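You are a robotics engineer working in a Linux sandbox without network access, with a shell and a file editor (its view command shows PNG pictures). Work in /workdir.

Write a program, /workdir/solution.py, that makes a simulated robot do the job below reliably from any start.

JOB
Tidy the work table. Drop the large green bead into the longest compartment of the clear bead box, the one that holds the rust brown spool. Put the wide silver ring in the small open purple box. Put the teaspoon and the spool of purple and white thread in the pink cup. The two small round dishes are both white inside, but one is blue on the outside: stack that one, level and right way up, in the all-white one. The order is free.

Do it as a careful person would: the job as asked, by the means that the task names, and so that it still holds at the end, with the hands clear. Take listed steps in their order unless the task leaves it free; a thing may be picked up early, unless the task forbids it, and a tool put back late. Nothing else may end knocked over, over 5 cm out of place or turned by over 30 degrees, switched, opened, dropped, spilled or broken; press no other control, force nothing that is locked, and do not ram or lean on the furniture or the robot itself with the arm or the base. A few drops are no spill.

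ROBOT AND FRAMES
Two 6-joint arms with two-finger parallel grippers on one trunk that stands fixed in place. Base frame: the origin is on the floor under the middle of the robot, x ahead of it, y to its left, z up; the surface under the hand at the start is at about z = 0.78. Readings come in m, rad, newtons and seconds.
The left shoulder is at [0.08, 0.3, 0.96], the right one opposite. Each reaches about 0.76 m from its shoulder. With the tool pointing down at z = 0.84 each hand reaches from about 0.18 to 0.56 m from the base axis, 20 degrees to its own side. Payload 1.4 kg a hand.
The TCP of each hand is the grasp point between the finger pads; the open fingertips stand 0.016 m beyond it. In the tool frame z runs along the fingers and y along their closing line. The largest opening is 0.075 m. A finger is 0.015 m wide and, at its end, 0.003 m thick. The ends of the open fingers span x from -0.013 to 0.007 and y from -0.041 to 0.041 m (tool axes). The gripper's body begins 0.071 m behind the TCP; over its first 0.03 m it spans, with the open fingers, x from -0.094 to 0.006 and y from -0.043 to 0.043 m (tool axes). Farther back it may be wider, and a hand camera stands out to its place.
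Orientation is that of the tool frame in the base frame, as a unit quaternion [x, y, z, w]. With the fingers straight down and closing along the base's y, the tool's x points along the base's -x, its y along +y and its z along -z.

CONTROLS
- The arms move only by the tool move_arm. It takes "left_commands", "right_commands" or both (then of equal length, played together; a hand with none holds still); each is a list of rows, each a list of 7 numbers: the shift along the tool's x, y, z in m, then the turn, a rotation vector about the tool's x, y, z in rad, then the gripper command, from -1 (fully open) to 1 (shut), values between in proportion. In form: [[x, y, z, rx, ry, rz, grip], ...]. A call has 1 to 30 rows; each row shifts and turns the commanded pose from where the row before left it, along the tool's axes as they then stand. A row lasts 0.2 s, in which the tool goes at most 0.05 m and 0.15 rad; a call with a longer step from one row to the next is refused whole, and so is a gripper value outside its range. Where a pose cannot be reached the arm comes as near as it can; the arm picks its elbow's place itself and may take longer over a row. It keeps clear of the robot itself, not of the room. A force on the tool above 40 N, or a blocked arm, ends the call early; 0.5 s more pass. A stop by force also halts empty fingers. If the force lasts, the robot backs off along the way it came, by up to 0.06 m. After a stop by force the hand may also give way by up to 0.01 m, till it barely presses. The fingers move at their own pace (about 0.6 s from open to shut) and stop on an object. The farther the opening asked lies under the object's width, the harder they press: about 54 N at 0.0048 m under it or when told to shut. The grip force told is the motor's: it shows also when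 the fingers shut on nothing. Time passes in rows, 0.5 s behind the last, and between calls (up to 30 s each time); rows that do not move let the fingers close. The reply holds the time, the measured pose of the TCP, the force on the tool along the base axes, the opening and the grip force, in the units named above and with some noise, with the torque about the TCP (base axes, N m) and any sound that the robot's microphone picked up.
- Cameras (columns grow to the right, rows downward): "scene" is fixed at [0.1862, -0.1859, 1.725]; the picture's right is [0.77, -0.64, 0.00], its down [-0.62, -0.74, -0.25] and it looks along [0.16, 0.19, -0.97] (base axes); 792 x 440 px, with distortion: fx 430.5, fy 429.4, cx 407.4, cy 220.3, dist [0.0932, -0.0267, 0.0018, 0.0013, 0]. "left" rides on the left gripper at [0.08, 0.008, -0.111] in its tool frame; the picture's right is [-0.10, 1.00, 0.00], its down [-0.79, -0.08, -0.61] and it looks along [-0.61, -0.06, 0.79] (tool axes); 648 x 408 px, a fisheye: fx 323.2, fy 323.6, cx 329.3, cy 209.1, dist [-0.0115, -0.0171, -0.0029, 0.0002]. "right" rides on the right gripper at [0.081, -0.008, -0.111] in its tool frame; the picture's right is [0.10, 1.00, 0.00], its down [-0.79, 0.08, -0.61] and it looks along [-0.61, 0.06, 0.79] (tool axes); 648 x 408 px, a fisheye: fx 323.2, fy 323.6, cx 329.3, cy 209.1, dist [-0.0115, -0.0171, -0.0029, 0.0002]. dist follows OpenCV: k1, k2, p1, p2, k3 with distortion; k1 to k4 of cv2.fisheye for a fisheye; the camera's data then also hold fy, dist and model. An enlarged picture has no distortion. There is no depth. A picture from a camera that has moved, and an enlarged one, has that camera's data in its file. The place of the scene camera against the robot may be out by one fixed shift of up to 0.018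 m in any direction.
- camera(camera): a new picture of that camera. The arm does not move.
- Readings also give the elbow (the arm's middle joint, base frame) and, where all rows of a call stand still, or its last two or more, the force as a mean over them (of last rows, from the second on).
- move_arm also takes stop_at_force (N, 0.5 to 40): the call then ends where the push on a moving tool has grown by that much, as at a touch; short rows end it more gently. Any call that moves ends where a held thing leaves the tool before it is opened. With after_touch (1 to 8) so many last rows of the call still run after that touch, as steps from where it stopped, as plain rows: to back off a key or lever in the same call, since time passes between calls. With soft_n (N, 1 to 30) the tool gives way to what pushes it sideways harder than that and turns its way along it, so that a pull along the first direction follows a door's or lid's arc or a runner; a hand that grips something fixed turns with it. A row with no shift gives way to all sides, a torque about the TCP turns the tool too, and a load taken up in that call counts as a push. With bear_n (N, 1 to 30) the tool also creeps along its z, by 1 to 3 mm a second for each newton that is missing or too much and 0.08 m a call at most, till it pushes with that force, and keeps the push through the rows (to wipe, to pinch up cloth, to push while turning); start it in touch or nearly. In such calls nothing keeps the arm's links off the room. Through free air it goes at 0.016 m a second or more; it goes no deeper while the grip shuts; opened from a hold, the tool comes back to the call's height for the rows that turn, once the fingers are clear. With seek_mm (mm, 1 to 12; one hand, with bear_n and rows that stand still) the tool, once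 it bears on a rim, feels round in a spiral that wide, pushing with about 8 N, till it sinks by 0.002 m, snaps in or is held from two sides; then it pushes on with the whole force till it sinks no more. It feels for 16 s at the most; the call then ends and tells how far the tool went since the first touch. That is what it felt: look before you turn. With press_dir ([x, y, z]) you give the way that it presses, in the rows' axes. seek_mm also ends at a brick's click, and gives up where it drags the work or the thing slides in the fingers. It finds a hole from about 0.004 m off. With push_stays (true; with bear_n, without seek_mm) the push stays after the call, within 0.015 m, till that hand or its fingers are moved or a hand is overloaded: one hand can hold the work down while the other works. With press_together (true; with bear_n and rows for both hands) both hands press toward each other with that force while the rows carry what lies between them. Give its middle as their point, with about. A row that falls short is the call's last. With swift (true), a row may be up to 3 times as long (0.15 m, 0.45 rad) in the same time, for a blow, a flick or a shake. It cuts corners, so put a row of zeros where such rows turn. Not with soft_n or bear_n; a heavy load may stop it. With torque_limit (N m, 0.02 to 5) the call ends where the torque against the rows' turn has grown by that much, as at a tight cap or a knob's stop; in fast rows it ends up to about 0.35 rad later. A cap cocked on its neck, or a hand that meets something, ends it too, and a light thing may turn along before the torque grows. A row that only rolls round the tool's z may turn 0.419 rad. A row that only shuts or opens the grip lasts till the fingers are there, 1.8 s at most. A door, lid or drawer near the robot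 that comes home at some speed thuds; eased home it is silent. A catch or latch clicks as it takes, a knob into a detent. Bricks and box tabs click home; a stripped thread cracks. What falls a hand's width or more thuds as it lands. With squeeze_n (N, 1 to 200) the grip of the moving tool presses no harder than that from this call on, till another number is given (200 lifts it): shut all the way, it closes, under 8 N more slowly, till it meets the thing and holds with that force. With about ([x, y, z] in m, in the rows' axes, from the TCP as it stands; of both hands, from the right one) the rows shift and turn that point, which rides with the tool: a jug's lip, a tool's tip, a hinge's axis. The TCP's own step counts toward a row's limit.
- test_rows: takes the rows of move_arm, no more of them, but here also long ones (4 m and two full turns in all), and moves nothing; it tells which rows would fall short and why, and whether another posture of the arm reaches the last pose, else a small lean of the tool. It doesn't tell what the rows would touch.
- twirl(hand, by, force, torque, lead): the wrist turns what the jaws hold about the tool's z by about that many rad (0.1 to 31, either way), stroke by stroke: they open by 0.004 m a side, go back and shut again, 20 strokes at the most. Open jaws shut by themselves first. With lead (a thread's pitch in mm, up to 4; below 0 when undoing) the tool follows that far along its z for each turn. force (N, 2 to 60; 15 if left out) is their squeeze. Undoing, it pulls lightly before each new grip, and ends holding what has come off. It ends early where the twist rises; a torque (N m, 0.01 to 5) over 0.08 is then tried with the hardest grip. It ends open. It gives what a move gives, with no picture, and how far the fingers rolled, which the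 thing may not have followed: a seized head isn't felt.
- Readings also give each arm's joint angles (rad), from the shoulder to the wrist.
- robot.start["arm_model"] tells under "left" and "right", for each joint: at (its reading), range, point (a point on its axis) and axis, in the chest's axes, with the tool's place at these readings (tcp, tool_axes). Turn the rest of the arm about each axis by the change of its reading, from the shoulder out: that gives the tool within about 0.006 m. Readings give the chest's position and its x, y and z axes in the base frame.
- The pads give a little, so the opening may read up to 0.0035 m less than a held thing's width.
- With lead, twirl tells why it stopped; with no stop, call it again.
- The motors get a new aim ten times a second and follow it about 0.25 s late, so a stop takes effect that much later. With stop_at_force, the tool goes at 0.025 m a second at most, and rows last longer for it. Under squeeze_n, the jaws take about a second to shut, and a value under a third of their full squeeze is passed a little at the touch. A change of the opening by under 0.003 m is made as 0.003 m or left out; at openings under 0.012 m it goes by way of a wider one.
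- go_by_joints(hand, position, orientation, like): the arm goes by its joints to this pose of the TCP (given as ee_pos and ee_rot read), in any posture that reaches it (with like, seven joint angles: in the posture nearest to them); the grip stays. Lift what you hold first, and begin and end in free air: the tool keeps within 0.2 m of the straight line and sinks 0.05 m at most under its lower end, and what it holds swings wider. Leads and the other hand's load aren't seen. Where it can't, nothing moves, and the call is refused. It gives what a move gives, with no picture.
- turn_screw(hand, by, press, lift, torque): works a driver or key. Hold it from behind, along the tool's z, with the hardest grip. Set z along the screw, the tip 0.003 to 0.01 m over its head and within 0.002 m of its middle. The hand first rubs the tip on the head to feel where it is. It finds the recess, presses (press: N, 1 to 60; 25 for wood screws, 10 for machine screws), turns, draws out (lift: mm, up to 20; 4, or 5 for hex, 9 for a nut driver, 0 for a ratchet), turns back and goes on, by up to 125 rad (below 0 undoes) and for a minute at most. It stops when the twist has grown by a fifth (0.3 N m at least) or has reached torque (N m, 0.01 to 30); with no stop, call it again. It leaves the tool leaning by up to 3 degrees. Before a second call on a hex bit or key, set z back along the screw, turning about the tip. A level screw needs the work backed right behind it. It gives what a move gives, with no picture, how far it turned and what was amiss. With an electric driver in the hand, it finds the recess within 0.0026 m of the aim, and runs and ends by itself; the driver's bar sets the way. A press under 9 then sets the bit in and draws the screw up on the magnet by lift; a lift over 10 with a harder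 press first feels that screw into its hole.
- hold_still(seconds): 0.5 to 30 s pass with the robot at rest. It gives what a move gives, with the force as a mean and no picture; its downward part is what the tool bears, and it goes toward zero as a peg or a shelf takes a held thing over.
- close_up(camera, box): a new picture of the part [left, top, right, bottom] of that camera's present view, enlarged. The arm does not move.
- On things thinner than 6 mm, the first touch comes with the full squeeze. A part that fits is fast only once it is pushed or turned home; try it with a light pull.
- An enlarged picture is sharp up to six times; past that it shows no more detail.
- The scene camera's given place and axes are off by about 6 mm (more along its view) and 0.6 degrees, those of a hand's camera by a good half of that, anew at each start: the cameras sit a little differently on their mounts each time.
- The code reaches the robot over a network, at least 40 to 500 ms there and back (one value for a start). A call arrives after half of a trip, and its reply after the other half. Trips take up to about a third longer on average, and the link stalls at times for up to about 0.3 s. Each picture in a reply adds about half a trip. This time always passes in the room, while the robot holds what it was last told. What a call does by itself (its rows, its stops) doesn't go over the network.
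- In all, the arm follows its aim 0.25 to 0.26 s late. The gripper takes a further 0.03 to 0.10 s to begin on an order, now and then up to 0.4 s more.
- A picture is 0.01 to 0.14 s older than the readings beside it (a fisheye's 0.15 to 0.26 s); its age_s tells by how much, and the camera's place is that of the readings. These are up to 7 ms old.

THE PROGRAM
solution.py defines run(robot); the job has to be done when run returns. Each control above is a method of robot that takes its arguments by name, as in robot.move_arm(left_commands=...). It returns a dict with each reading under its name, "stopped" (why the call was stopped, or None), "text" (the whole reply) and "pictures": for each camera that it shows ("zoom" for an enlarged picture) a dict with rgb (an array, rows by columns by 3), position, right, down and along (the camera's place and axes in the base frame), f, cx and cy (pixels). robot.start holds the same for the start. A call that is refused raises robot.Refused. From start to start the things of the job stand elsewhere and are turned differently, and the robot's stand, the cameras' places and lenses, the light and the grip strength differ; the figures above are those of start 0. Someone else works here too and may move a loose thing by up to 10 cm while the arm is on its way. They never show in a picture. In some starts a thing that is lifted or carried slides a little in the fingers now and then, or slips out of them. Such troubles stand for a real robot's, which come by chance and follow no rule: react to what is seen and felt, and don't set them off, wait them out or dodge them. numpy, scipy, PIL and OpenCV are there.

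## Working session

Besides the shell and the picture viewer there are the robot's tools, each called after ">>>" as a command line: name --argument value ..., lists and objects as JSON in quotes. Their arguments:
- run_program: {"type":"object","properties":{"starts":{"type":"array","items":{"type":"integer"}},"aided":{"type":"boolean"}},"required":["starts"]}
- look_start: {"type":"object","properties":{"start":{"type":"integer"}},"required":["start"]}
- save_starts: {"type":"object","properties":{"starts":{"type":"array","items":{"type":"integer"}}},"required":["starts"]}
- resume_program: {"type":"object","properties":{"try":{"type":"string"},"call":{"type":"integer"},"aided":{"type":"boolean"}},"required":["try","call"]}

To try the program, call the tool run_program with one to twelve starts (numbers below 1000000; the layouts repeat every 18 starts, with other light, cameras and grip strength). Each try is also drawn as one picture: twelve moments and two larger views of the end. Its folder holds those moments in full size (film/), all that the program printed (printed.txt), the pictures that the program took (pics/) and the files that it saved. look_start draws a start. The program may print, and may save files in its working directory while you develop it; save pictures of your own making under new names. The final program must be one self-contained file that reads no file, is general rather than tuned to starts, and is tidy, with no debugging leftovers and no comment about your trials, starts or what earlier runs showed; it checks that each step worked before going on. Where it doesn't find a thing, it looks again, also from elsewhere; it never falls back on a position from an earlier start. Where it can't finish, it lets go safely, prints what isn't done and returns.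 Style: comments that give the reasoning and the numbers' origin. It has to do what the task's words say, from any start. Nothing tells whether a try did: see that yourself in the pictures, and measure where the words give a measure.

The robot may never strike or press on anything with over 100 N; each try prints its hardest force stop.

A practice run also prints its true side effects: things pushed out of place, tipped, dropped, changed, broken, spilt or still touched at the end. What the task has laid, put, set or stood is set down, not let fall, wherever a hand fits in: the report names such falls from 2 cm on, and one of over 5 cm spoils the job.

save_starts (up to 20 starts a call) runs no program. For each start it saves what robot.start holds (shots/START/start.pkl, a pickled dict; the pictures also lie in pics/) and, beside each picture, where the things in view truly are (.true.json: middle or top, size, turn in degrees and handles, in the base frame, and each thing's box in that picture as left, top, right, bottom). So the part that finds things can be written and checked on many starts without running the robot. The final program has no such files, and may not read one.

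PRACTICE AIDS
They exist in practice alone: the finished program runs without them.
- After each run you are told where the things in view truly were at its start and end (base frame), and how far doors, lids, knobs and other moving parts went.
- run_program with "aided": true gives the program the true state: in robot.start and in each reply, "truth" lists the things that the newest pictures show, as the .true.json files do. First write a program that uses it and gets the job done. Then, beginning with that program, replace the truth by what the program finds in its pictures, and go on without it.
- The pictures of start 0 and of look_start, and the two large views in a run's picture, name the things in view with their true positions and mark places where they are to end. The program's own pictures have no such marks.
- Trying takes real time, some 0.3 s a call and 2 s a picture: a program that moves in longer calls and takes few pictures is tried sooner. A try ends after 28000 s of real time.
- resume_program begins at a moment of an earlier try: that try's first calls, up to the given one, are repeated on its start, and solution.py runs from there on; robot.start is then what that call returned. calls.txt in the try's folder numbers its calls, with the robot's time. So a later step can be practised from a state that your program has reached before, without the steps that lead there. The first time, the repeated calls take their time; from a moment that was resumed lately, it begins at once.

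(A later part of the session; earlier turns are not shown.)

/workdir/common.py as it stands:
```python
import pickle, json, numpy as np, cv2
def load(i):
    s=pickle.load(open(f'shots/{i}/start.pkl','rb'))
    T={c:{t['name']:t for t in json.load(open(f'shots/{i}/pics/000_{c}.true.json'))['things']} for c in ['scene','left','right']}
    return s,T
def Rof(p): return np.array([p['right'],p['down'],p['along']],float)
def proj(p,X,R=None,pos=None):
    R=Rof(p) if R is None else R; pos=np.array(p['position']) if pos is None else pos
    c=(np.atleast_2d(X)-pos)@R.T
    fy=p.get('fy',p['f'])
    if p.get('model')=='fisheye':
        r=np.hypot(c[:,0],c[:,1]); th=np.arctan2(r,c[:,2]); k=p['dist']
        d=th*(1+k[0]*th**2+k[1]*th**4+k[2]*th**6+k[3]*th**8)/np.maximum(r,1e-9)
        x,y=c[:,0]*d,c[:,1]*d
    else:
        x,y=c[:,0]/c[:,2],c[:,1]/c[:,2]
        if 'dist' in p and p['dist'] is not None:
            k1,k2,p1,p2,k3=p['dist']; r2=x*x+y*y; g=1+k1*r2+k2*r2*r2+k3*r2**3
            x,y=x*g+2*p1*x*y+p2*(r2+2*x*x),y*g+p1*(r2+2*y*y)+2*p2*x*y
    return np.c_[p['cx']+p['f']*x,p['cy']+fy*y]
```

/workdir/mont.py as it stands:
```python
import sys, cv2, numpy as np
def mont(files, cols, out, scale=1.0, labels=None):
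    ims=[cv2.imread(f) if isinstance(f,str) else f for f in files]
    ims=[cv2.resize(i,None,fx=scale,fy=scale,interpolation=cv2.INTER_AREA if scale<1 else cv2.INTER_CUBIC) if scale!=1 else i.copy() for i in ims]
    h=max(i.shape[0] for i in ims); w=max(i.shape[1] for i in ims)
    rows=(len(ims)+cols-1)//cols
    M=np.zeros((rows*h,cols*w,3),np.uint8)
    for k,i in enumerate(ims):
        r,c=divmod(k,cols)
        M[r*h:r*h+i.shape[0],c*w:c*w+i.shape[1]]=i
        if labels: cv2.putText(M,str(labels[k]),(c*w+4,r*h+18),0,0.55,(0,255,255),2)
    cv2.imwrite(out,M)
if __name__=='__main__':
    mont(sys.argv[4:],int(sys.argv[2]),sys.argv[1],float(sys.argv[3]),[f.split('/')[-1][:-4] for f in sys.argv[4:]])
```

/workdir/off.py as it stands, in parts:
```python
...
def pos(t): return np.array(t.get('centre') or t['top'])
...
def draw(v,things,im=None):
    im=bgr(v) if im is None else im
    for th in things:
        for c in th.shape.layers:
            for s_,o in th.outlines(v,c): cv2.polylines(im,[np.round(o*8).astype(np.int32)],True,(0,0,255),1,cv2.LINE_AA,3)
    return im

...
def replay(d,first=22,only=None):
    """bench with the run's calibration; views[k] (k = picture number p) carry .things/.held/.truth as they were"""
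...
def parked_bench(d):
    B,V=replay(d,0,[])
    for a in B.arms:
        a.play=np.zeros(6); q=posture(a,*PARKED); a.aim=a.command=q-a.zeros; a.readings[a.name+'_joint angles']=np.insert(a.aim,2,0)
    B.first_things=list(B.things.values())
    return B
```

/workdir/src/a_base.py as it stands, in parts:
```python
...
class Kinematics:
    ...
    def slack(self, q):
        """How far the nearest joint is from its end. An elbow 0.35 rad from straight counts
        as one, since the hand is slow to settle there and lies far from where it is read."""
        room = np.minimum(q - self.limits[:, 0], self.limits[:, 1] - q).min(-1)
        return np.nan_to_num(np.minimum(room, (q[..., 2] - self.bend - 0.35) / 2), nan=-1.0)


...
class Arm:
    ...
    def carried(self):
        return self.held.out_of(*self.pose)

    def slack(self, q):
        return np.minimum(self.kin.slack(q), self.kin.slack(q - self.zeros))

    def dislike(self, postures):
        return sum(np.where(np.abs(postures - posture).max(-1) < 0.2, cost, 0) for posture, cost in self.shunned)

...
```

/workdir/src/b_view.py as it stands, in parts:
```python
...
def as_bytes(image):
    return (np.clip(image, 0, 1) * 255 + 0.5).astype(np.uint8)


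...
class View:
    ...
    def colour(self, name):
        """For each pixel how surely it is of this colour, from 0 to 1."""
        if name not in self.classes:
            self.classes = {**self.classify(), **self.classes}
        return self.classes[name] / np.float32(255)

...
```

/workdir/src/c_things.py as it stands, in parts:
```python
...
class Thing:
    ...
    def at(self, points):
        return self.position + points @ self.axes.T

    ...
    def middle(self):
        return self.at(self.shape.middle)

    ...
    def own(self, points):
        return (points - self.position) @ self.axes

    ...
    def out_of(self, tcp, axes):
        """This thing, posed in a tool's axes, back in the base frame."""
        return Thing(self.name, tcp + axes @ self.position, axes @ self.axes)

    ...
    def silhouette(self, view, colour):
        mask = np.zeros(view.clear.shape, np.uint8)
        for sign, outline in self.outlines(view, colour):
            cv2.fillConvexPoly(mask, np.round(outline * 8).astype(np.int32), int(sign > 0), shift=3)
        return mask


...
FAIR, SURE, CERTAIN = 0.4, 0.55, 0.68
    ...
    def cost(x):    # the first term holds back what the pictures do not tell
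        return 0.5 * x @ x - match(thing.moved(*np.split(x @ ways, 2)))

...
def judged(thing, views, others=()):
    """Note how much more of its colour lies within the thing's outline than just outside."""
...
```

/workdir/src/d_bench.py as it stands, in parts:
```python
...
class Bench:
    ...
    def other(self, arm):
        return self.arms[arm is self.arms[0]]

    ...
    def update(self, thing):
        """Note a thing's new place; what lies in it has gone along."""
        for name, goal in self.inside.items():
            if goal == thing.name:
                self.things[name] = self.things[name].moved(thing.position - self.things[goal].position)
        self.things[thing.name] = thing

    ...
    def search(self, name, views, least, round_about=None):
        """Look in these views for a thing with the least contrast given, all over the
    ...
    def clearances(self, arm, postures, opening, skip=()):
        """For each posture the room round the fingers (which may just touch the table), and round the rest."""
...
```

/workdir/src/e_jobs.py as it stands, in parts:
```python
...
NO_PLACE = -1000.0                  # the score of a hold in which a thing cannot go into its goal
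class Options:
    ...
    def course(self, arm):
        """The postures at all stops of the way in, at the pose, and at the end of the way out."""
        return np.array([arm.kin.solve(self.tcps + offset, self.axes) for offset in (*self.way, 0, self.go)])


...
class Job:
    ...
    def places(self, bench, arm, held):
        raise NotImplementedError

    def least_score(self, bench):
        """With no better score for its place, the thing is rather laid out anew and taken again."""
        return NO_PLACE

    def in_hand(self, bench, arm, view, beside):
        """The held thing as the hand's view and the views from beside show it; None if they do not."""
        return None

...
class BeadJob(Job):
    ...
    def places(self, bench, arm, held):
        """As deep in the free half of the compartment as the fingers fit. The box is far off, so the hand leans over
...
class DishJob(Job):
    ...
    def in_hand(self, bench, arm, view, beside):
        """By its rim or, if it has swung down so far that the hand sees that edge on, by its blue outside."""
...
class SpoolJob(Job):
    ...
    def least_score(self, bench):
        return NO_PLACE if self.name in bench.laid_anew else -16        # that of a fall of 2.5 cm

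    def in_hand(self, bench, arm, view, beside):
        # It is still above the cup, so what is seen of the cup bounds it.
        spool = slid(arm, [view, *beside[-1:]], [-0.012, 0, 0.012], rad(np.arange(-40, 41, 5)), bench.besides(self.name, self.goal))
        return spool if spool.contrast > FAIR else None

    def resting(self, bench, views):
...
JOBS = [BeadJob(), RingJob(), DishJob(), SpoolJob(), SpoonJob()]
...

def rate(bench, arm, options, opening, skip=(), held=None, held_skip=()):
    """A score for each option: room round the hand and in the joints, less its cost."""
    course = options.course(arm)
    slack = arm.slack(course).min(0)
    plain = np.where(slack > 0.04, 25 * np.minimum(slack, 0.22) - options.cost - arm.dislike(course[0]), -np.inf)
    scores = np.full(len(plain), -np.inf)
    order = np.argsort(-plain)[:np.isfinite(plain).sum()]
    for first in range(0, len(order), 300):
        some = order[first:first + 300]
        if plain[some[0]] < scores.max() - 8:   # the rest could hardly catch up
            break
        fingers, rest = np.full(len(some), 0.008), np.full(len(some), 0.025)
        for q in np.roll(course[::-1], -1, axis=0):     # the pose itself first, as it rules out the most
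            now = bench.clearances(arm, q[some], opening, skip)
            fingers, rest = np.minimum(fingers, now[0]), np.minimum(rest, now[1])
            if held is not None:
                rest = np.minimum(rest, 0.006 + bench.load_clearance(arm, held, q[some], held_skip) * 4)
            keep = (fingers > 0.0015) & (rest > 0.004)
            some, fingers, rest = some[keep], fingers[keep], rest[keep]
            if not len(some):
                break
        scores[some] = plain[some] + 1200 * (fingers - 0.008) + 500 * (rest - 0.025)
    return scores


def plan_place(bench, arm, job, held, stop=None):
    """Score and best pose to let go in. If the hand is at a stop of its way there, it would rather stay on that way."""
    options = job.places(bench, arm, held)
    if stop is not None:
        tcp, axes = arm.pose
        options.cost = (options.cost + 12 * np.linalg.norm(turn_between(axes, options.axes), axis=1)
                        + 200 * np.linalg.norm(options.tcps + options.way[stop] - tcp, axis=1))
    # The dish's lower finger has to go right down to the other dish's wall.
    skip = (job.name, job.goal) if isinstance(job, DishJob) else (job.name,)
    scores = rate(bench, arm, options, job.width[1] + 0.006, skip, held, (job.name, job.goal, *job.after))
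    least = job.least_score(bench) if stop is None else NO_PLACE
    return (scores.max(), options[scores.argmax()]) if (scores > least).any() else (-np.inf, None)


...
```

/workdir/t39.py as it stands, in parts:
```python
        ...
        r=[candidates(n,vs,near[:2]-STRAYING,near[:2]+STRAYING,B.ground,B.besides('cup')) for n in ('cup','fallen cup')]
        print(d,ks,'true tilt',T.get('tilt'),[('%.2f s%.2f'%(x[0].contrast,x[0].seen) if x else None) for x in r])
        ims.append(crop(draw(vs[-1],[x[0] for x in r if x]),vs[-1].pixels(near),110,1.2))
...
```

```bash
cd /workdir && cat off.py && cat plan_test.py | head -70 && cat runs/0{26,27,28,29,30,31,35}_*/trace.txt | grep "HOLD.*spool \[" | awk '{for(i=1;i<=NF;i++) if($i ~ /^c0/) print $i,$(i+1),$6,$8,$(i+2),$(i+3),$(i+4)}' | sort | head -30
```

```text
"""offline: load a logged run and rebuild arms/views"""
import pickle, glob, sys, time, cv2, numpy as np
from mont import mont
def source():
    return ''.join(open(f).read() for f in sorted(glob.glob('/workdir/src/[a-j]_*.py')))
exec(compile(source(),'sol','exec'))
NAMES={'large green ceramic bead':'bead','wide silver ring':'ring','flat bracelet box':'box','long cell of the bead box':'cell','bead spoon':'spoon','weighing cup':'cup','spool of purple and white waxed thread':'spool','dish for finished pieces':'blue','trinket dish':'white'}
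class Fake:
    class Refused(Exception): pass
    def __init__(s,st): s.start=st
def truth_of(r):
    t=r.get('truth') or []
    if isinstance(t,dict): t=t.get('things',t)
    return {NAMES.get(k['name'],k['name']):k for k in t}
def load_run(d,limit=None):
    log=pickle.load(open(d+'/log.pkl','rb')); rd=dict(log[0][3]); rb=Fake(log[0][3])
    arms={n:Arm(rb,n,rd) for n in('left','right')}; views=[]; T=truth_of(log[0][3])
    files=sorted((f for f in glob.glob(d+'/pics/*.png') if not f.split('/')[-1].startswith('000') and not f.endswith('scene.png') and not f.endswith('zoom.png')),key=lambda f:int(f.split('/')[-1].split('_')[0]))
    k=0
    for name,n,kw,r in log[1:]:
        if name=='note': continue
        if name=='camera':
            c=kw['camera']
            if c=='scene': continue
            p=dict(r['pictures'][c]); p['rgb']=cv2.imread(files[k])[...,::-1].copy()
            v=View(arms[c],p); v.file=files[k]; v.n=n; k+=1; T.update(truth_of(r)); v.truth=dict(T); views.append(v)
            if limit and k>=limit: break
        elif name in('move_arm','hold_still'): rd.update(r)
    return log,list(arms.values()),views,T
def pos(t): return np.array(t.get('centre') or t['top'])
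def bgr(v): return np.ascontiguousarray(v.rgb[...,::-1])

def calibrated(d):
    import os
    log,arms,views,T=load_run(d,22); f=d+'/cal.pkl'
    if not os.path.exists(f):
        calibrate(arms,views); pickle.dump(([(a.offsets,a.mount,a.kin.shift) for a in arms],[v.play for v in views]),open(f,'wb'))
    A,P=pickle.load(open(f,'rb'))
    for a,x in zip(arms,A): a.offsets,a.mount,a.kin.shift=x
    for v,p in zip(views,P): v.play=p; v.place()
    return log,arms,views,T
PAL=dict(wood=(60,110,140),white=(255,255,255),green=(0,255,0),pink=(190,160,255),mat=(160,0,160),rust=(0,60,255),purple=(200,0,80),spool=(255,200,0),navy=(255,0,0),yellow=(0,255,255),black=(40,40,40))
def classpic(v):
    return (np.clip(sum(v.colour(k)[...,None]*np.float32(c) for k,c in PAL.items()),0,255)*v.clear[...,None]).astype(np.uint8)

TN={'bead':'bead','ring':'ring','purple box':'box','cup':'cup','spool':'spool','spoon':'spoon','white dish':'white','blue dish':'blue','bead box':'cell'}
def err(th,T):
    t=T[TN[th.name]]; p=th.at(np.array([0,CELL_Y,0])) if th.name=='bead box' else th.middle
    e=(p-pos(t))*1000; e[2]=(th.position[2]-(t['foot_top_z'][0] if 'foot_top_z' in t else .784))*1000
    P=th.shape.period; dy=np.degrees((heading_of(th.axes[:,0])-rad(t['yaw'])+P/2)%P-P/2) if P else 0
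    return '(%.1f %.1f %.1f|%.0f c%.2f s%.2f)'%(*e,dy,th.contrast,th.seen)
def draw(v,things,im=None):
    im=bgr(v) if im is None else im
    for th in things:
        for c in th.shape.layers:
            for s_,o in th.outlines(v,c): cv2.polylines(im,[np.round(o*8).astype(np.int32)],True,(0,0,255),1,cv2.LINE_AA,3)
    return im

def bench_of(d):
    log,arms,views,T=calibrated(d); B=Bench(arms[0].robot); B.arms=arms
    for a in arms:
        q=posture(a,*PARKED); a.aim=q-a.zeros; a.readings[a.name+'_joint angles']=np.insert(a.aim,2,0)
    B.take_stock(views)
    return B,views,T
def clutter_pic(B):
    h=(B.clutter<0).sum(2); im=cv2.applyColorMap((h*20).clip(0,255).astype(np.uint8),cv2.COLORMAP_JET); im[h==0]=255
    im=cv2.resize(im,None,fx=6,fy=6,interpolation=cv2.INTER_NEAREST)
    for th in B.things.values():
        p=(th.at(th.shape.points)[:,:2]-REACH_LOW)/VOXEL*6+3; cv2.polylines(im,[cv2.convexHull(p[:,::-1].astype(np.int32))],True,(0,0,0))
    return im

def replay(d,first=22,only=None):
    """bench with the run's calibration; views[k] (k = picture number p) carry .things/.held/.truth as they were"""
    log=pickle.load(open(d+'/log.pkl','rb')); S=pickle.load(open(d+'/bench.pkl','rb')); B=Bench(Fake(log[0][3])); rd=B.arms[0].readings
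    arms={a.name:a for a in B.arms}
    for a,x in zip(B.arms,S['cal']): a.offsets,a.mount,a.kin.shift=x
    B.mat,B.scale=[mkslab(x) for x in S.get('slabs',(None,None))]; B.clutter=S['clutter']; B.things={n:Thing(n,*v) for n,v in S['things'].items()}
    files=sorted((f for f in glob.glob(d+'/pics/*.png') if not f.split('/')[-1].startswith('000') and not f.endswith('scene.png') and not f.endswith('zoom.png')),key=lambda f:int(f.split('/')[-1].split('_')[0]))
    k=0; views={}; T=truth_of(log[0][3]); st=None
    for name,n,kw,r in log[1:]:
        if name=='note':
            if r[0]=='state': st=r[1]
            if r[0]=='play' and k in views:
                v=views[k]; v.play=r[1]; v.place(); v.arm.play=r[1]; v.held={x[0]:Thing(*x).out_of(*arms[a].pose) for a,x in st['held'].items()}
            if r[0]=='play': arms[c].play=r[1]
        elif name=='camera':
            c=kw['camera']; T.update(truth_of(r)); k+=1
            if (k>first and (only is None or k in only)) or arms[c].wood is None:
                p=dict(r['pictures'][c]); p['rgb']=cv2.imread(files[k-1])[...,::-1].copy()
                v=View(arms[c],p); v.file=files[k-1]; v.n=n; v.k=k; v.truth=dict(T)
                v.things={n:Thing(n,*x) for n,x in st['things'].items()}
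                v.held={x[0]:Thing(*x).out_of(*arms[a].pose) for a,x in st['held'].items()}
                v.held_own={x[0]:(arms[a],arms[a].pose,Thing(*x)) for a,x in st['held'].items()}
                v.readings=dict(rd)
                if k>first: views[k]=v
        elif name in('move_arm','hold_still'): rd.update(r)
    return B,views
def crop(im,c,h=100,s=2):
    x,y=map(int,c); im=cv2.copyMakeBorder(im,h,h,h,h,0); x=min(max(x,0),im.shape[1]-2*h); y=min(max(y,0),im.shape[0]-2*h)
    return cv2.resize(im[y:y+2*h,x:x+2*h],None,fx=s,fy=s,interpolation=cv2.INTER_CUBIC)

def mkslab(x):
    if x is None: return None
    s=Slab.__new__(Slab); s.__dict__.update(x); return s

def parked_bench(d):
    B,V=replay(d,0,[])
    for a in B.arms:
        a.play=np.zeros(6); q=posture(a,*PARKED); a.aim=a.command=q-a.zeros; a.readings[a.name+'_joint angles']=np.insert(a.aim,2,0)
    B.first_things=list(B.things.values())
    return B
exec(open('off.py').read())
from common import load
import copy
def describe(arm,o):
    z=o.axes[:,2]; q=arm.kin.solve(o.tcps,o.axes); f,r=B.clearances(arm,q[None],0.03 if not hasattr(describe,'op') else describe.op,describe.skip)
    return 'z%.3f h%d t%d camz%+.0f sl%.2f f%.0f r%.0f'%(o.tcps[2],np.degrees(heading_of(z)),np.degrees(np.arccos(np.clip(-z[2],-1,1))),1000*(o.axes@CAMERA_SEAT)[2],arm.slack(q),f[0]*1e3,r[0]*1e3)
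def make(i):
    s,TT=load(i); T={}
    for c in TT: T.update({NAMES.get(k,k):v for k,v in TT[c].items()})
    B=Bench(Fake(s))
    for a in B.arms:
        q=posture(a,*PARKED); a.aim=q-a.zeros; a.readings[a.name+'_joint angles']=np.insert(a.aim,2,0)
    for n,k in TN.items():
        t=T[k]; p=pos(t).copy(); p[2]=t['foot_top_z'][0] if 'foot_top_z' in t else .784; R=turn(rad(t['yaw'])*UP) if SHAPES[n].period else np.eye(3)
        if n=='bead box': p=p-R@[0,CELL_Y,0]
        B.things[n]=Thing(n,p,R)
    c=B.things['blue dish'].position; B.scale=mkslab(dict(middle=c+[-.018,0,.0005],half=np.array([.11,.085]),axes=np.eye(3)))
    B.mat=mkslab(dict(middle=np.array([c[0]+.0,c[1]+.29,MAT]),half=np.array([.125,.39]),axes=np.eye(3))); B.first_things=list(B.things.values())
    lp=plane_points(REACH_LOW,REACH_HIGH,VOXEL,TABLE); P=lp[:,:,None]+np.arange(0,.18,VOXEL)[:,None]*UP-c*[1,1,0]
    taken=((np.hypot(P[...,0]-.03,P[...,1]+.205)<.076)&(P[...,2]<.9))|((abs(P[...,0]+.06)<.035)&(abs(P[...,1]+.205)<.04)&(P[...,2]<.84))
    B.clutter=distance_transform_edt(~taken)*VOXEL-VOXEL/2
    return B
for i in map(int,sys.argv[2:]):
    B=make(i)
    for job in JOBS:
        t=time.time()
        if job.name[:3] not in sys.argv[1] and sys.argv[1]!='all':
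            if job.name=='spool':
                R=turn([0,-np.pi/2,0]); B.things['spool']=Thing('spool',B.things['cup'].at(np.array([.0,0,CUP_FLOOR+SPOOL_HALF]))-R@SHAPES['spool'].middle,R)
            elif job.name!='spoon': B.things.pop(job.name)
            continue
        tot,arm,g=plan_grasp(B,job)
        if g is None: print(i,job.name,'NO GRASP'); continue
        if tot<-500:
            arm.held=B.things.pop(job.name).into(g.tcps,g.axes); arm.taken_at=(g.tcps,g.axes,arm.held); o=plan_laying(B,arm,job)
            B.things[job.name]=th=arm.held.out_of(o.tcps,o.axes); arm.held=None; B.laid_anew.add(job.name)
            tot,arm,g2=plan_grasp(B,job); print(i,job.name,'RELAY',(o.tcps-g.tcps).round(2),np.degrees(turn_between(g.axes,o.axes)[2]).round(),round(tot)); g=g2
        held=B.things[job.name].into(g.tcps,g.axes); sc,p=plan_place(B,arm,job,held)
        describe.skip=(job.name,); describe.op=job.opening; a=describe(arm,g); describe.op=job.width[1]+.006
        th=held.out_of(p.tcps,p.axes); low=th.at(th.shape.points)[:,2].min()
        print(i,job.name[:5],arm.name[0],a,'->',describe(arm,p),'low%.3f sc%.0f tot%.0f %.0fs'%(low,sc,tot,time.time()-t))
        B.things.pop(job.name)
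        if job.name=='spool':
            R=turn([0,-np.pi/2,0]); B.things['spool']=Thing('spool',B.things['cup'].at(np.array([.0,0,CUP_FLOOR+SPOOL_HALF]))-R@SHAPES['spool'].middle,R)
c0.47 s0.49 34.0 30.3 err(0.5 -9.1 -8.5)
c0.50 s0.84 23.1 21.4 err(3.1 -2.8 20.9)
c0.51 s0.94 1.3 0.7 err(5.3 1.8 3.2)
c0.52 s0.96 2.8 1.7 err(-1.6 1.4 -2.0)
c0.53 s0.95 2.2 0.5 err(5.2 1.3 2.4)
c0.53 s0.97 5.4 3.7 err(2.6 -3.2 2.9)
c0.54 s0.83 11.1 3.3 err(2.4 -0.9 -5.8)
c0.54 s0.97 3.5 2.6 err(0.3 0.6 1.4)
c0.55 s0.97 0.8 0.0 err(2.6 -0.7 2.2)
c0.55 s0.97 1.9 0.1 err(-0.6 2.0 -2.5)
c0.56 s0.95 0.8 0.8 err(2.3 2.2 4.6)
c0.57 s0.96 7.8 5.3 err(1.1 1.8 1.6)
c0.57 s0.98 1.5 0.3 err(0.3 0.2 -0.8)
c0.58 s0.97 5.6 1.1 err(-0.4 0.6 5.0)
c0.58 s0.98 2.1 1.3 err(1.4 1.4 -0.6)
c0.58 s0.98 3.0 2.2 err(-1.2 -2.4 5.3)
c0.59 s0.94 0.9 0.2 err(4.0 1.0 4.0)
c0.59 s0.94 1.0 0.2 err(4.1 0.6 3.6)
c0.59 s0.97 2.7 0.6 err(0.8 -3.8 1.0)
c0.59 s0.97 5.8 0.2 err(2.9 -0.1 1.4)
c0.59 s0.98 7.9 5.6 err(1.2 3.4 1.5)
c0.59 s0.99 0.8 0.5 err(0.3 2.6 0.3)
c0.60 s0.96 1.4 1.4 err(-0.1 0.5 0.7)
c0.60 s0.96 3.3 1.8 err(-1.1 1.7 -0.1)
c0.61 s0.95 4.6 0.7 err(2.2 1.5 4.0)
c0.61 s0.96 1.3 0.2 err(-1.8 2.2 -0.2)
c0.61 s0.97 10.8 2.7 err(4.1 -1.7 -3.6)
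c0.61 s0.97 5.9 2.0 err(-0.2 0.1 -0.3)
c0.61 s0.98 10.6 7.8 err(0.0 1.5 1.5)
c0.62 s0.94 0.3 0.4 err(4.4 1.3 4.1)cat: 'runs/027_*/trace.txt': No such file or directory
```

```bash
cd /workdir && grep -H "HOLD.*spool \[" runs/0{26,28,29,30,31,35}_*/trace.txt | awk '$6>8' | sed 's/runs\///; s/\/trace.txt//' | cut -c1-170; grep -c "HOLD unseen spool" runs/0{26,28,29,30,31,35}_*/trace.txt | grep -v ":0"; grep -H "cannot be put down" runs/0{26,28,29,30,31,35}_*/trace.txt | cut -c1-150
cat > t45.py <<'EOF'
exec(open('off.py').read())
d='runs/035_start218'
B,V=replay(d,22,[51,59])
ims=[]
for k in (51,59):
    v=V[k]; th=v.held['spool']; im=draw(v,[th]); ims.append(im)
    ims.append(cv2.cvtColor(as_bytes(v.colour('spool')*v.clear),cv2.COLOR_GRAY2BGR))
    print(k,judged(th,[v]).contrast,th.seen)
cv2.imwrite('v/s.png',np.vstack([np.hstack(ims[:2]),np.hstack(ims[2:])]))
EOF
python3 t45.py
```

```text
028_start70:406 p84 712.9 HOLD moved 11.1 turn 3.3 spool [0.41  0.017 0.918] c0.54 s0.83 err(2.4 -0.9 -5.8) 27 tilt 87 93
028_start70:583 p124 1019.3 HOLD moved 13.4 turn 8.1 spool [ 0.23  -0.06   0.933] c0.69 s0.96 err(0.1 2.2 -0.2) -2 tilt 97 89
028_start70:640 p136 1116.2 HOLD moved 9.8 turn 5.1 spool [ 0.228 -0.073  0.927] c0.69 s0.98 err(0.4 1.6 -0.8) -4 tilt 92 91
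028_start70:1022 p217 1733.7 HOLD moved 10.6 turn 7.8 spool [ 0.214 -0.118  0.937] c0.61 s0.98 err(0.0 1.5 1.5) -16 tilt 76 83
028_start71:181 p48 416.0 HOLD moved 14.0 turn 11.6 spool [ 0.466 -0.018  0.924] c0.73 s0.72 err(0.4 0.5 -2.4) 50 tilt 95 90
030_start74:236 p60 443.8 HOLD moved 10.2 turn 0.9 spool [0.569 0.027 0.919] c0.66 s0.75 err(0.5 -1.3 -8.3) 3 tilt 82 83
030_start92:213 p56 360.1 HOLD moved 10.0 turn 2.3 spool [0.562 0.023 0.933] c0.63 s0.91 err(-0.8 0.6 10.4) -14 tilt 92 90
030_start92:217 p58 363.8 HOLD moved 23.1 turn 21.4 spool [0.568 0.016 0.92 ] c0.50 s0.84 err(3.1 -2.8 20.9) -53 tilt 117 93
030_start92:225 p59 379.1 HOLD moved 22.0 turn 20.0 spool [ 0.522 -0.135  0.882] c0.74 s0.49 err(-6.9 -12.4 5.2) 1 tilt 4 1
030_start92:274 p68 450.9 HOLD moved 10.8 turn 2.7 spool [0.565 0.023 0.913] c0.61 s0.97 err(4.1 -1.7 -3.6) -19 tilt 90 92
035_start218:190 p51 315.4 HOLD moved 34.0 turn 30.3 spool [ 0.521 -0.132  0.859] c0.47 s0.49 err(0.5 -9.1 -8.5) -12 tilt 28 1
runs/030_start92/trace.txt:2
runs/028_start70/trace.txt:187 p48 358.8 SETBACK in put the blue dish cannot be put down as it is held
runs/028_start70/trace.txt:215 p52 412.4 SETBACK in put the blue dish cannot be put down as it is held
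runs/028_start70/trace.txt:256 p58 472.7 SETBACK in put the blue dish cannot be put down as it is held
runs/028_start70/trace.txt:290 p64 522.5 SETBACK in put the blue dish cannot be put down as it is held
runs/028_start70/trace.txt:338 p72 593.4 SETBACK in put the blue dish cannot be put down as it is held
runs/028_start70/trace.txt:668 p142 1159.3 SETBACK in put the spool cannot be put down as it is held
runs/028_start70/trace.txt:841 p177 1445.1 SETBACK in put the spool cannot be put down as it is held
runs/029_start67/trace.txt: 60 p24 122.7 SETBACK in put the bead cannot be put down as it is held
runs/029_start67/trace.txt: 98 p30 175.8 SETBACK in put the bead cannot be put down as it is held
runs/029_start67/trace.txt:132 p36 224.5 SETBACK in put the bead cannot be put down as it is held
runs/029_start67/trace.txt:168 p42 275.2 SETBACK in put the bead cannot be put down as it is held
runs/029_start67/trace.txt:208 p48 329.6 SETBACK in put the bead cannot be put down as it is held
runs/029_start67/trace.txt:411 p91 615.5 SETBACK in put the bead cannot be put down as it is held
runs/029_start67/trace.txt:446 p97 664.6 SETBACK in put the bead cannot be put down as it is held
runs/029_start67/trace.txt:479 p103 713.1 SETBACK in put the bead cannot be put down as it is held
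runs/029_start67/trace.txt:517 p109 768.4 SETBACK in put the bead cannot be put down as it is held
runs/029_start67/trace.txt:555 p115 823.0 SETBACK in put the bead cannot be put down as it is held
runs/030_start74/trace.txt:187 p50 351.3 SETBACK in put the spool cannot be put down as it is held
runs/030_start92/trace.txt:221 p58 372.4 SETBACK in put the spool cannot be put down as it is held
runs/035_start218/trace.txt:186 p50 312.4 SETBACK in put the spool cannot be put down as it is held
runs/035_start218/trace.txt:227 p58 375.0 SETBACK in put the spool cannot be put down as it is held
51 0.3927653612495787 0.9504412412643433
59 0.6823547327380577 0.943471372127533
```

View /workdir/v/s.png

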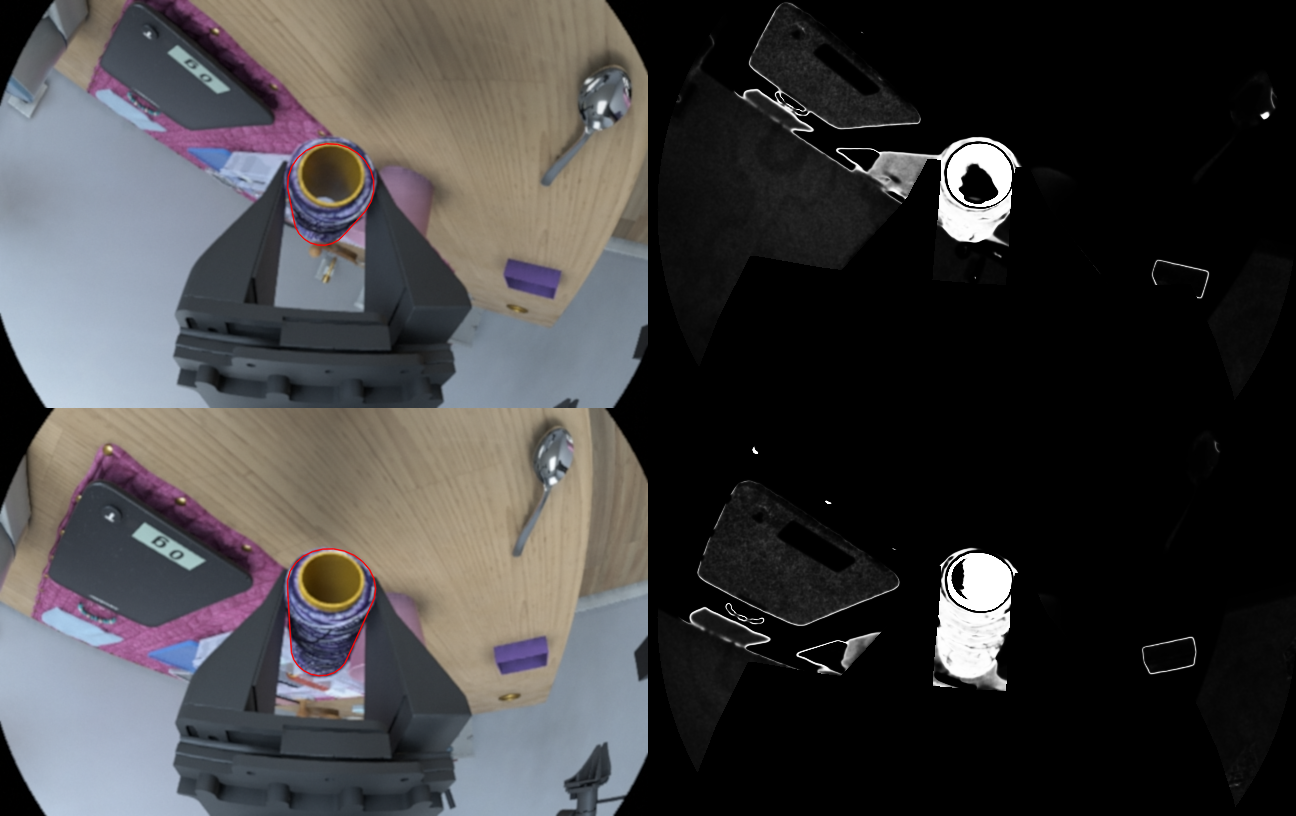

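```bash
cd /workdir && cat > t46.py <<'EOF'
exec(open('off.py').read())
import re
from scipy.ndimage import binary_fill_holes
job=JOBS[3]
def cases(d):
    out=[]
    for l in open(d+'/trace.txt'):
        if 'HOLD' in l and 'spool' in l: out.append(int(re.search(r' p(\d+) ',l).group(1)))
    return out
def state(B,v):
    B.arms[0].readings.update(v.readings); B.things=dict(v.things)
    for a in B.arms: a.held=None
    arm,pose,h=v.held_own['spool']; arm.held=h
    return arm
for d in sys.argv[1:]:
    ps=cases(d)
    if not ps: continue
    B,V=replay(d,22,set(ps)|{p-1 for p in ps})
    for p in ps:
        v=V[p]
        if 'spool' not in v.held_own: continue
        arm=v.held_own['spool'][0]
        if v.arm is arm: own,beside=v,[]
        else: own,beside=V[p-1],[v]
        if own.arm is not arm: continue
        state(B,own); arm.play=own.play
        if beside: B.other(arm).play=v.play
        t=v.truth['spool']; res=[]
        def e(th):
            if th is None: return '   None      '
            tilt=np.degrees(np.arcsin(abs(th.axes[2,0])))
            return '%4.1f t%2.0f c%.2f s%.2f'%(np.linalg.norm(th.middle-pos(t))*1e3,tilt,th.contrast,th.seen)
        a=job.in_hand(B,arm,own,beside)
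        filled=binary_fill_holes(own.colour('yellow')>0.5)&(arm.carried().silhouette(own,'spool')>0)
        n=(filled&(own.colour('spool')<.5)).sum()
        own.classes['spool']=np.maximum(own.classes['spool'],as_bytes(filled))
        b=job.in_hand(B,arm,own,beside)
        if n>30 or a is None: print(d[5:],p,len(beside),'n%4d'%n,'prior',e(arm.carried())[:8],'| old',e(a),'| new',e(b),'true tilt',t.get('tilt'))
EOF
python3 t46.py runs/035_start218 runs/030_start92 runs/030_start74 runs/028_start7[01] runs/031_* runs/029_* 2>&1 | tail -50
```

```text
035_start218 51 0 n1053 prior  6.4 t 0 | old 12.5 t28 c0.47 s0.49 | new 13.9 t27 c0.73 s0.48 true tilt 1
035_start218 59 0 n 320 prior  3.4 t 0 | old  4.6 t 2 c0.76 s0.77 | new  4.6 t 2 c0.81 s0.77 true tilt 59
035_start218 68 1 n  46 prior  2.6 t80 | old  5.0 t80 c0.65 s1.00 | new  5.0 t80 c0.66 s1.00 true tilt 85
035_start218 70 1 n  86 prior  2.7 t80 | old  2.9 t80 c0.64 s1.00 | new  3.2 t81 c0.65 s1.00 true tilt 85
035_start218 72 1 n 177 prior  1.6 t80 | old  4.1 t80 c0.66 s1.00 | new  4.1 t80 c0.68 s1.00 true tilt 84
030_start92 56 1 n 626 prior  5.1 t82 | old  8.8 t82 c0.50 s1.00 | new  7.3 t82 c0.56 s1.00 true tilt 90
030_start92 58 1 n 613 prior  9.8 t80 | old  2.6 t80 c0.43 s1.00 | new  2.6 t80 c0.49 s1.00 true tilt 93
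030_start92 59 0 n 598 prior 18.0 t24 | old 15.2 t 4 c0.74 s0.49 | new 15.2 t 4 c0.87 s0.49 true tilt 1
030_start92 70 1 n   0 prior  6.0 t80 | old    None       | new    None       true tilt 94
030_start92 72 1 n   1 prior  6.6 t80 | old    None       | new    None       true tilt 95
030_start74 51 0 n  35 prior  2.9 t 0 | old  3.6 t 0 c0.86 s0.95 | new  3.5 t 0 c0.87 s0.95 true tilt 1
028_start70 140 1 n  55 prior  2.2 t89 | old  1.5 t89 c0.78 s1.00 | new  1.7 t88 c0.79 s1.00 true tilt 90
028_start70 154 1 n1249 prior  3.6 t90 | old  2.9 t87 c0.58 s1.00 | new  2.4 t88 c0.71 s1.00 true tilt 89
028_start70 164 1 n 802 prior  4.0 t90 | old  6.0 t89 c0.60 s1.00 | new  4.3 t89 c0.71 s1.00 true tilt 92
028_start70 166 1 n 875 prior  4.4 t90 | old  8.7 t89 c0.60 s1.00 | new  8.7 t89 c0.69 s1.00 true tilt 92
028_start70 168 1 n 808 prior  5.9 t90 | old  5.2 t88 c0.61 s1.00 | new  5.2 t89 c0.69 s1.00 true tilt 92
028_start70 174 1 n1117 prior  4.1 t82 | old  8.9 t82 c0.54 s1.00 | new  8.8 t82 c0.61 s1.00 true tilt 97
028_start70 177 1 n 685 prior  4.4 t82 | old  8.5 t82 c0.55 s1.00 | new  8.4 t82 c0.60 s1.00 true tilt 96
031_start108 48 1 n 390 prior  3.5 t83 | old  4.0 t82 c0.63 s1.00 | new  3.3 t82 c0.67 s1.00 true tilt 83
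031_start108 50 1 n 417 prior  2.3 t84 | old  2.7 t84 c0.63 s1.00 | new  3.9 t84 c0.66 s1.00 true tilt 85
031_start109 59 1 n 252 prior  4.0 t77 | old  8.8 t76 c0.63 s1.00 | new  7.1 t76 c0.67 s1.00 true tilt 77
031_start109 61 1 n 246 prior  1.4 t84 | old  7.1 t84 c0.65 s1.00 | new  3.5 t83 c0.69 s1.00 true tilt 84
029_start69 56 1 n 195 prior  8.0 t84 | old  5.4 t85 c0.63 s1.00 | new  5.3 t85 c0.64 s1.00 true tilt 84
029_start79 61 1 n1148 prior  2.9 t89 | old  4.4 t88 c0.53 s1.00 | new  2.8 t88 c0.68 s1.00 true tilt 89
029_start79 63 1 n1175 prior  4.5 t89 | old  3.4 t89 c0.55 s1.00 | new  2.8 t89 c0.69 s1.00 true tilt 91
```

```bash
cd /workdir && cat > t47.py <<'EOF'
exec(open('off.py').read())
d='runs/035_start218'
B0,V=replay(d,22,[51,59,67]); B=parked_bench(d); job=JOBS[3]
for k in (51,59,67):
    v=V[k]; B.things=dict(v.things); arm=B.arms[1]; held=v.held_own['spool'][2]
    o=job.places(B,arm,held); sl=arm.slack(o.course(arm)).min(0)
    sc=rate(B,arm,o,job.width[1]+.006,('spool',),held,('spool','cup'))
    print(k,held.middle.round(4),held.axes[:,0].round(2),'n',len(sl),'slack>.04',(sl>.04).sum(),'feasible',np.isfinite(sc).sum(),'best',sc.max())
    idx=np.flatnonzero(sl>.02); c=o.course(arm)
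    rows=[]
    for i in idx:
        f,r=B.clearances(arm,c[:,i],job.width[1]+.006,('spool',)); rows.append((min(f.min()-.0015,r.min()-.004),f.min(),r.min(),sl[i],o.cost[i],sc[i]))
    for r in sorted(rows,reverse=True)[:6]: print('   ',np.round(r,4))
EOF
python3 t47.py
```

```text
51 [-0.0237  0.      0.0266] [-0.77  0.    0.64] n 1728 slack>.04 0 feasible 0 best -inf
    [2.43000e-02 2.58000e-02 5.50000e-02 3.99000e-02 2.86888e+01        -inf]
    [2.2500e-02 2.4000e-02 5.5000e-02 2.6200e-02 2.9736e+01       -inf]
    [2.2500e-02 2.4000e-02 5.5000e-02 2.7300e-02 2.9736e+01       -inf]
    [1.55000e-02 1.70000e-02 5.50000e-02 3.99000e-02 2.23888e+01        -inf]
    [1.3700e-02 1.5200e-02 5.5000e-02 3.6100e-02 2.3436e+01       -inf]
    [1.3700e-02 1.5200e-02 4.6600e-02 2.7300e-02 2.3436e+01       -inf]
59 [-0.0253  0.      0.0185] [-0.89  0.    0.45] n 1728 slack>.04 0 feasible 0 best -inf
    [1.6600e-02 1.8100e-02 5.5000e-02 3.0900e-02 2.9736e+01       -inf]
    [1.37000e-02 1.52000e-02 5.50000e-02 2.20000e-02 2.86888e+01        -inf]
    [7.6000e-03 9.1000e-03 5.5000e-02 4.0000e-02 2.3436e+01       -inf]
    [5.20000e-03 6.70000e-03 4.90000e-02 2.20000e-02 2.23888e+01        -inf]
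    [-2.00000e-04  1.30000e-03  3.96000e-02  2.20000e-02  1.67888e+01
         -inf]
    [-4.0000e-04  1.1000e-03  3.8100e-02  4.0000e-02  1.7836e+01        -inf]
67 [-0.0278  0.      0.0257] [-0.83  0.    0.56] n 1728 slack>.04 6 feasible 4 best -16.61716191862656
    [2.6600e-02 2.8100e-02 5.5000e-02 2.1700e-02 2.9736e+01       -inf]
    [ 2.24000e-02  2.39000e-02  5.50000e-02  5.92000e-02  2.97360e+01
 -2.82568e+01]
    [1.7600e-02 1.9100e-02 5.5000e-02 2.1700e-02 2.3436e+01       -inf]
    [1.55000e-02 1.70000e-02 5.50000e-02 2.92000e-02 2.23888e+01        -inf]
    [ 1.38000e-02  1.53000e-02  5.50000e-02  5.92000e-02  2.34360e+01
 -2.19568e+01]
    [9.7000e-03 1.1200e-02 5.3400e-02 2.1700e-02 1.7836e+01       -inf]
```

```bash
cd /workdir && cat ed.py; python3 - <<'EOF'
import sys; sys.path.insert(0,'/workdir')
p='/workdir/src/e_jobs.py'; s=open(p).read()
def sub(a,b):
    global s
    assert s.count(a)==1,(a,s.count(a)); s=s.replace(a,b)
sub('''def rate(bench, arm, options, opening, skip=(), held=None, held_skip=()):''','''def rate(bench, arm, options, opening, skip=(), held=None, held_skip=(), least_slack=0.04):''')
sub('''    plain = np.where(slack > 0.04, 25 * np.minimum(slack, 0.22) - options.cost - arm.dislike(course[0]), -np.inf)
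''','''    ease = np.interp(slack, [0.02, 0.04, 0.22], [-2.0, 1.0, 5.5])
    plain = np.where(slack > least_slack, ease - options.cost - arm.dislike(course[0]), -np.inf)
''')
sub('''    scores = rate(bench, arm, options, job.width[1] + 0.006, skip, held, (job.name, job.goal, *job.after))
    least = job.least_score(bench) if stop is None else NO_PLACE
''','''    # A real hold is a millimetre or two off the planned one, which should not rule out the place that was planned for it.
    least_slack, leeway = (0.02, 3) if held is arm.held else (0.04, 0)
    scores = rate(bench, arm, options, job.width[1] + 0.006, skip, held, (job.name, job.goal, *job.after), least_slack)
    least = job.least_score(bench) - leeway if stop is None else NO_PLACE
''')
sub('''        return spool if spool.contrast > FAIR else None
''','''        return spool if spool.match > FAIR else None
''')
open(p,'w').write(s)
EOF
cat >> t47.py <<'EOF'
print()
for k in (51,59,67):
    v=V[k]; B.things=dict(v.things); arm=B.arms[1]; arm.held=v.held_own['spool'][2]
    for anew in (0,1):
        B.laid_anew={'spool'} if anew else set()
        sc,p=plan_place(B,arm,job,arm.held)
        if p is None: print(k,anew,None); continue
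        q=p.course(arm); th=arm.held.out_of(p.tcps,p.axes)
        print(k,anew,round(sc,1),'low',th.at(th.shape.points)[:,2].min().round(3),'room',np.minimum(np.minimum(q,q-arm.zeros)-arm.kin.limits[:,0],arm.kin.limits[:,1]-np.maximum(q,q-arm.zeros)).min(0).round(2),'elbow',((q-arm.zeros)[:,2]-arm.kin.bend).min().round(2),(q[:,2]-arm.kin.bend).min().round(2))
EOF
python3 t47.py | tail -7
```

```text
def sub(f,a,b,n=1):
    f='/workdir/'+f; s=open(f).read(); assert s.count(a)==n,(f,a,s.count(a)); open(f,'w').write(s.replace(a,b))
def between(f,a,b,new):
    f='/workdir/'+f; s=open(f).read(); i=s.index(a); j=s.index(b,i) if b else len(s); open(f,'w').write(s[:i]+new+s[j:])

51 0 -15.8 low 0.802 room [2.7  0.98 0.74 0.61 0.74 0.04] elbow 0.55 0.54
51 1 -15.8 low 0.802 room [2.7  0.98 0.74 0.61 0.74 0.04] elbow 0.55 0.54
59 0 None
59 1 -22.4 low 0.81 room [2.21 0.89 0.64 0.61 0.62 0.05] elbow 0.44 0.43
67 0 -16.6 low 0.802 room [2.18 0.88 0.74 0.68 0.52 0.06] elbow 0.54 0.53
67 1 -16.6 low 0.802 room [2.18 0.88 0.74 0.68 0.52 0.06] elbow 0.54 0.53
```

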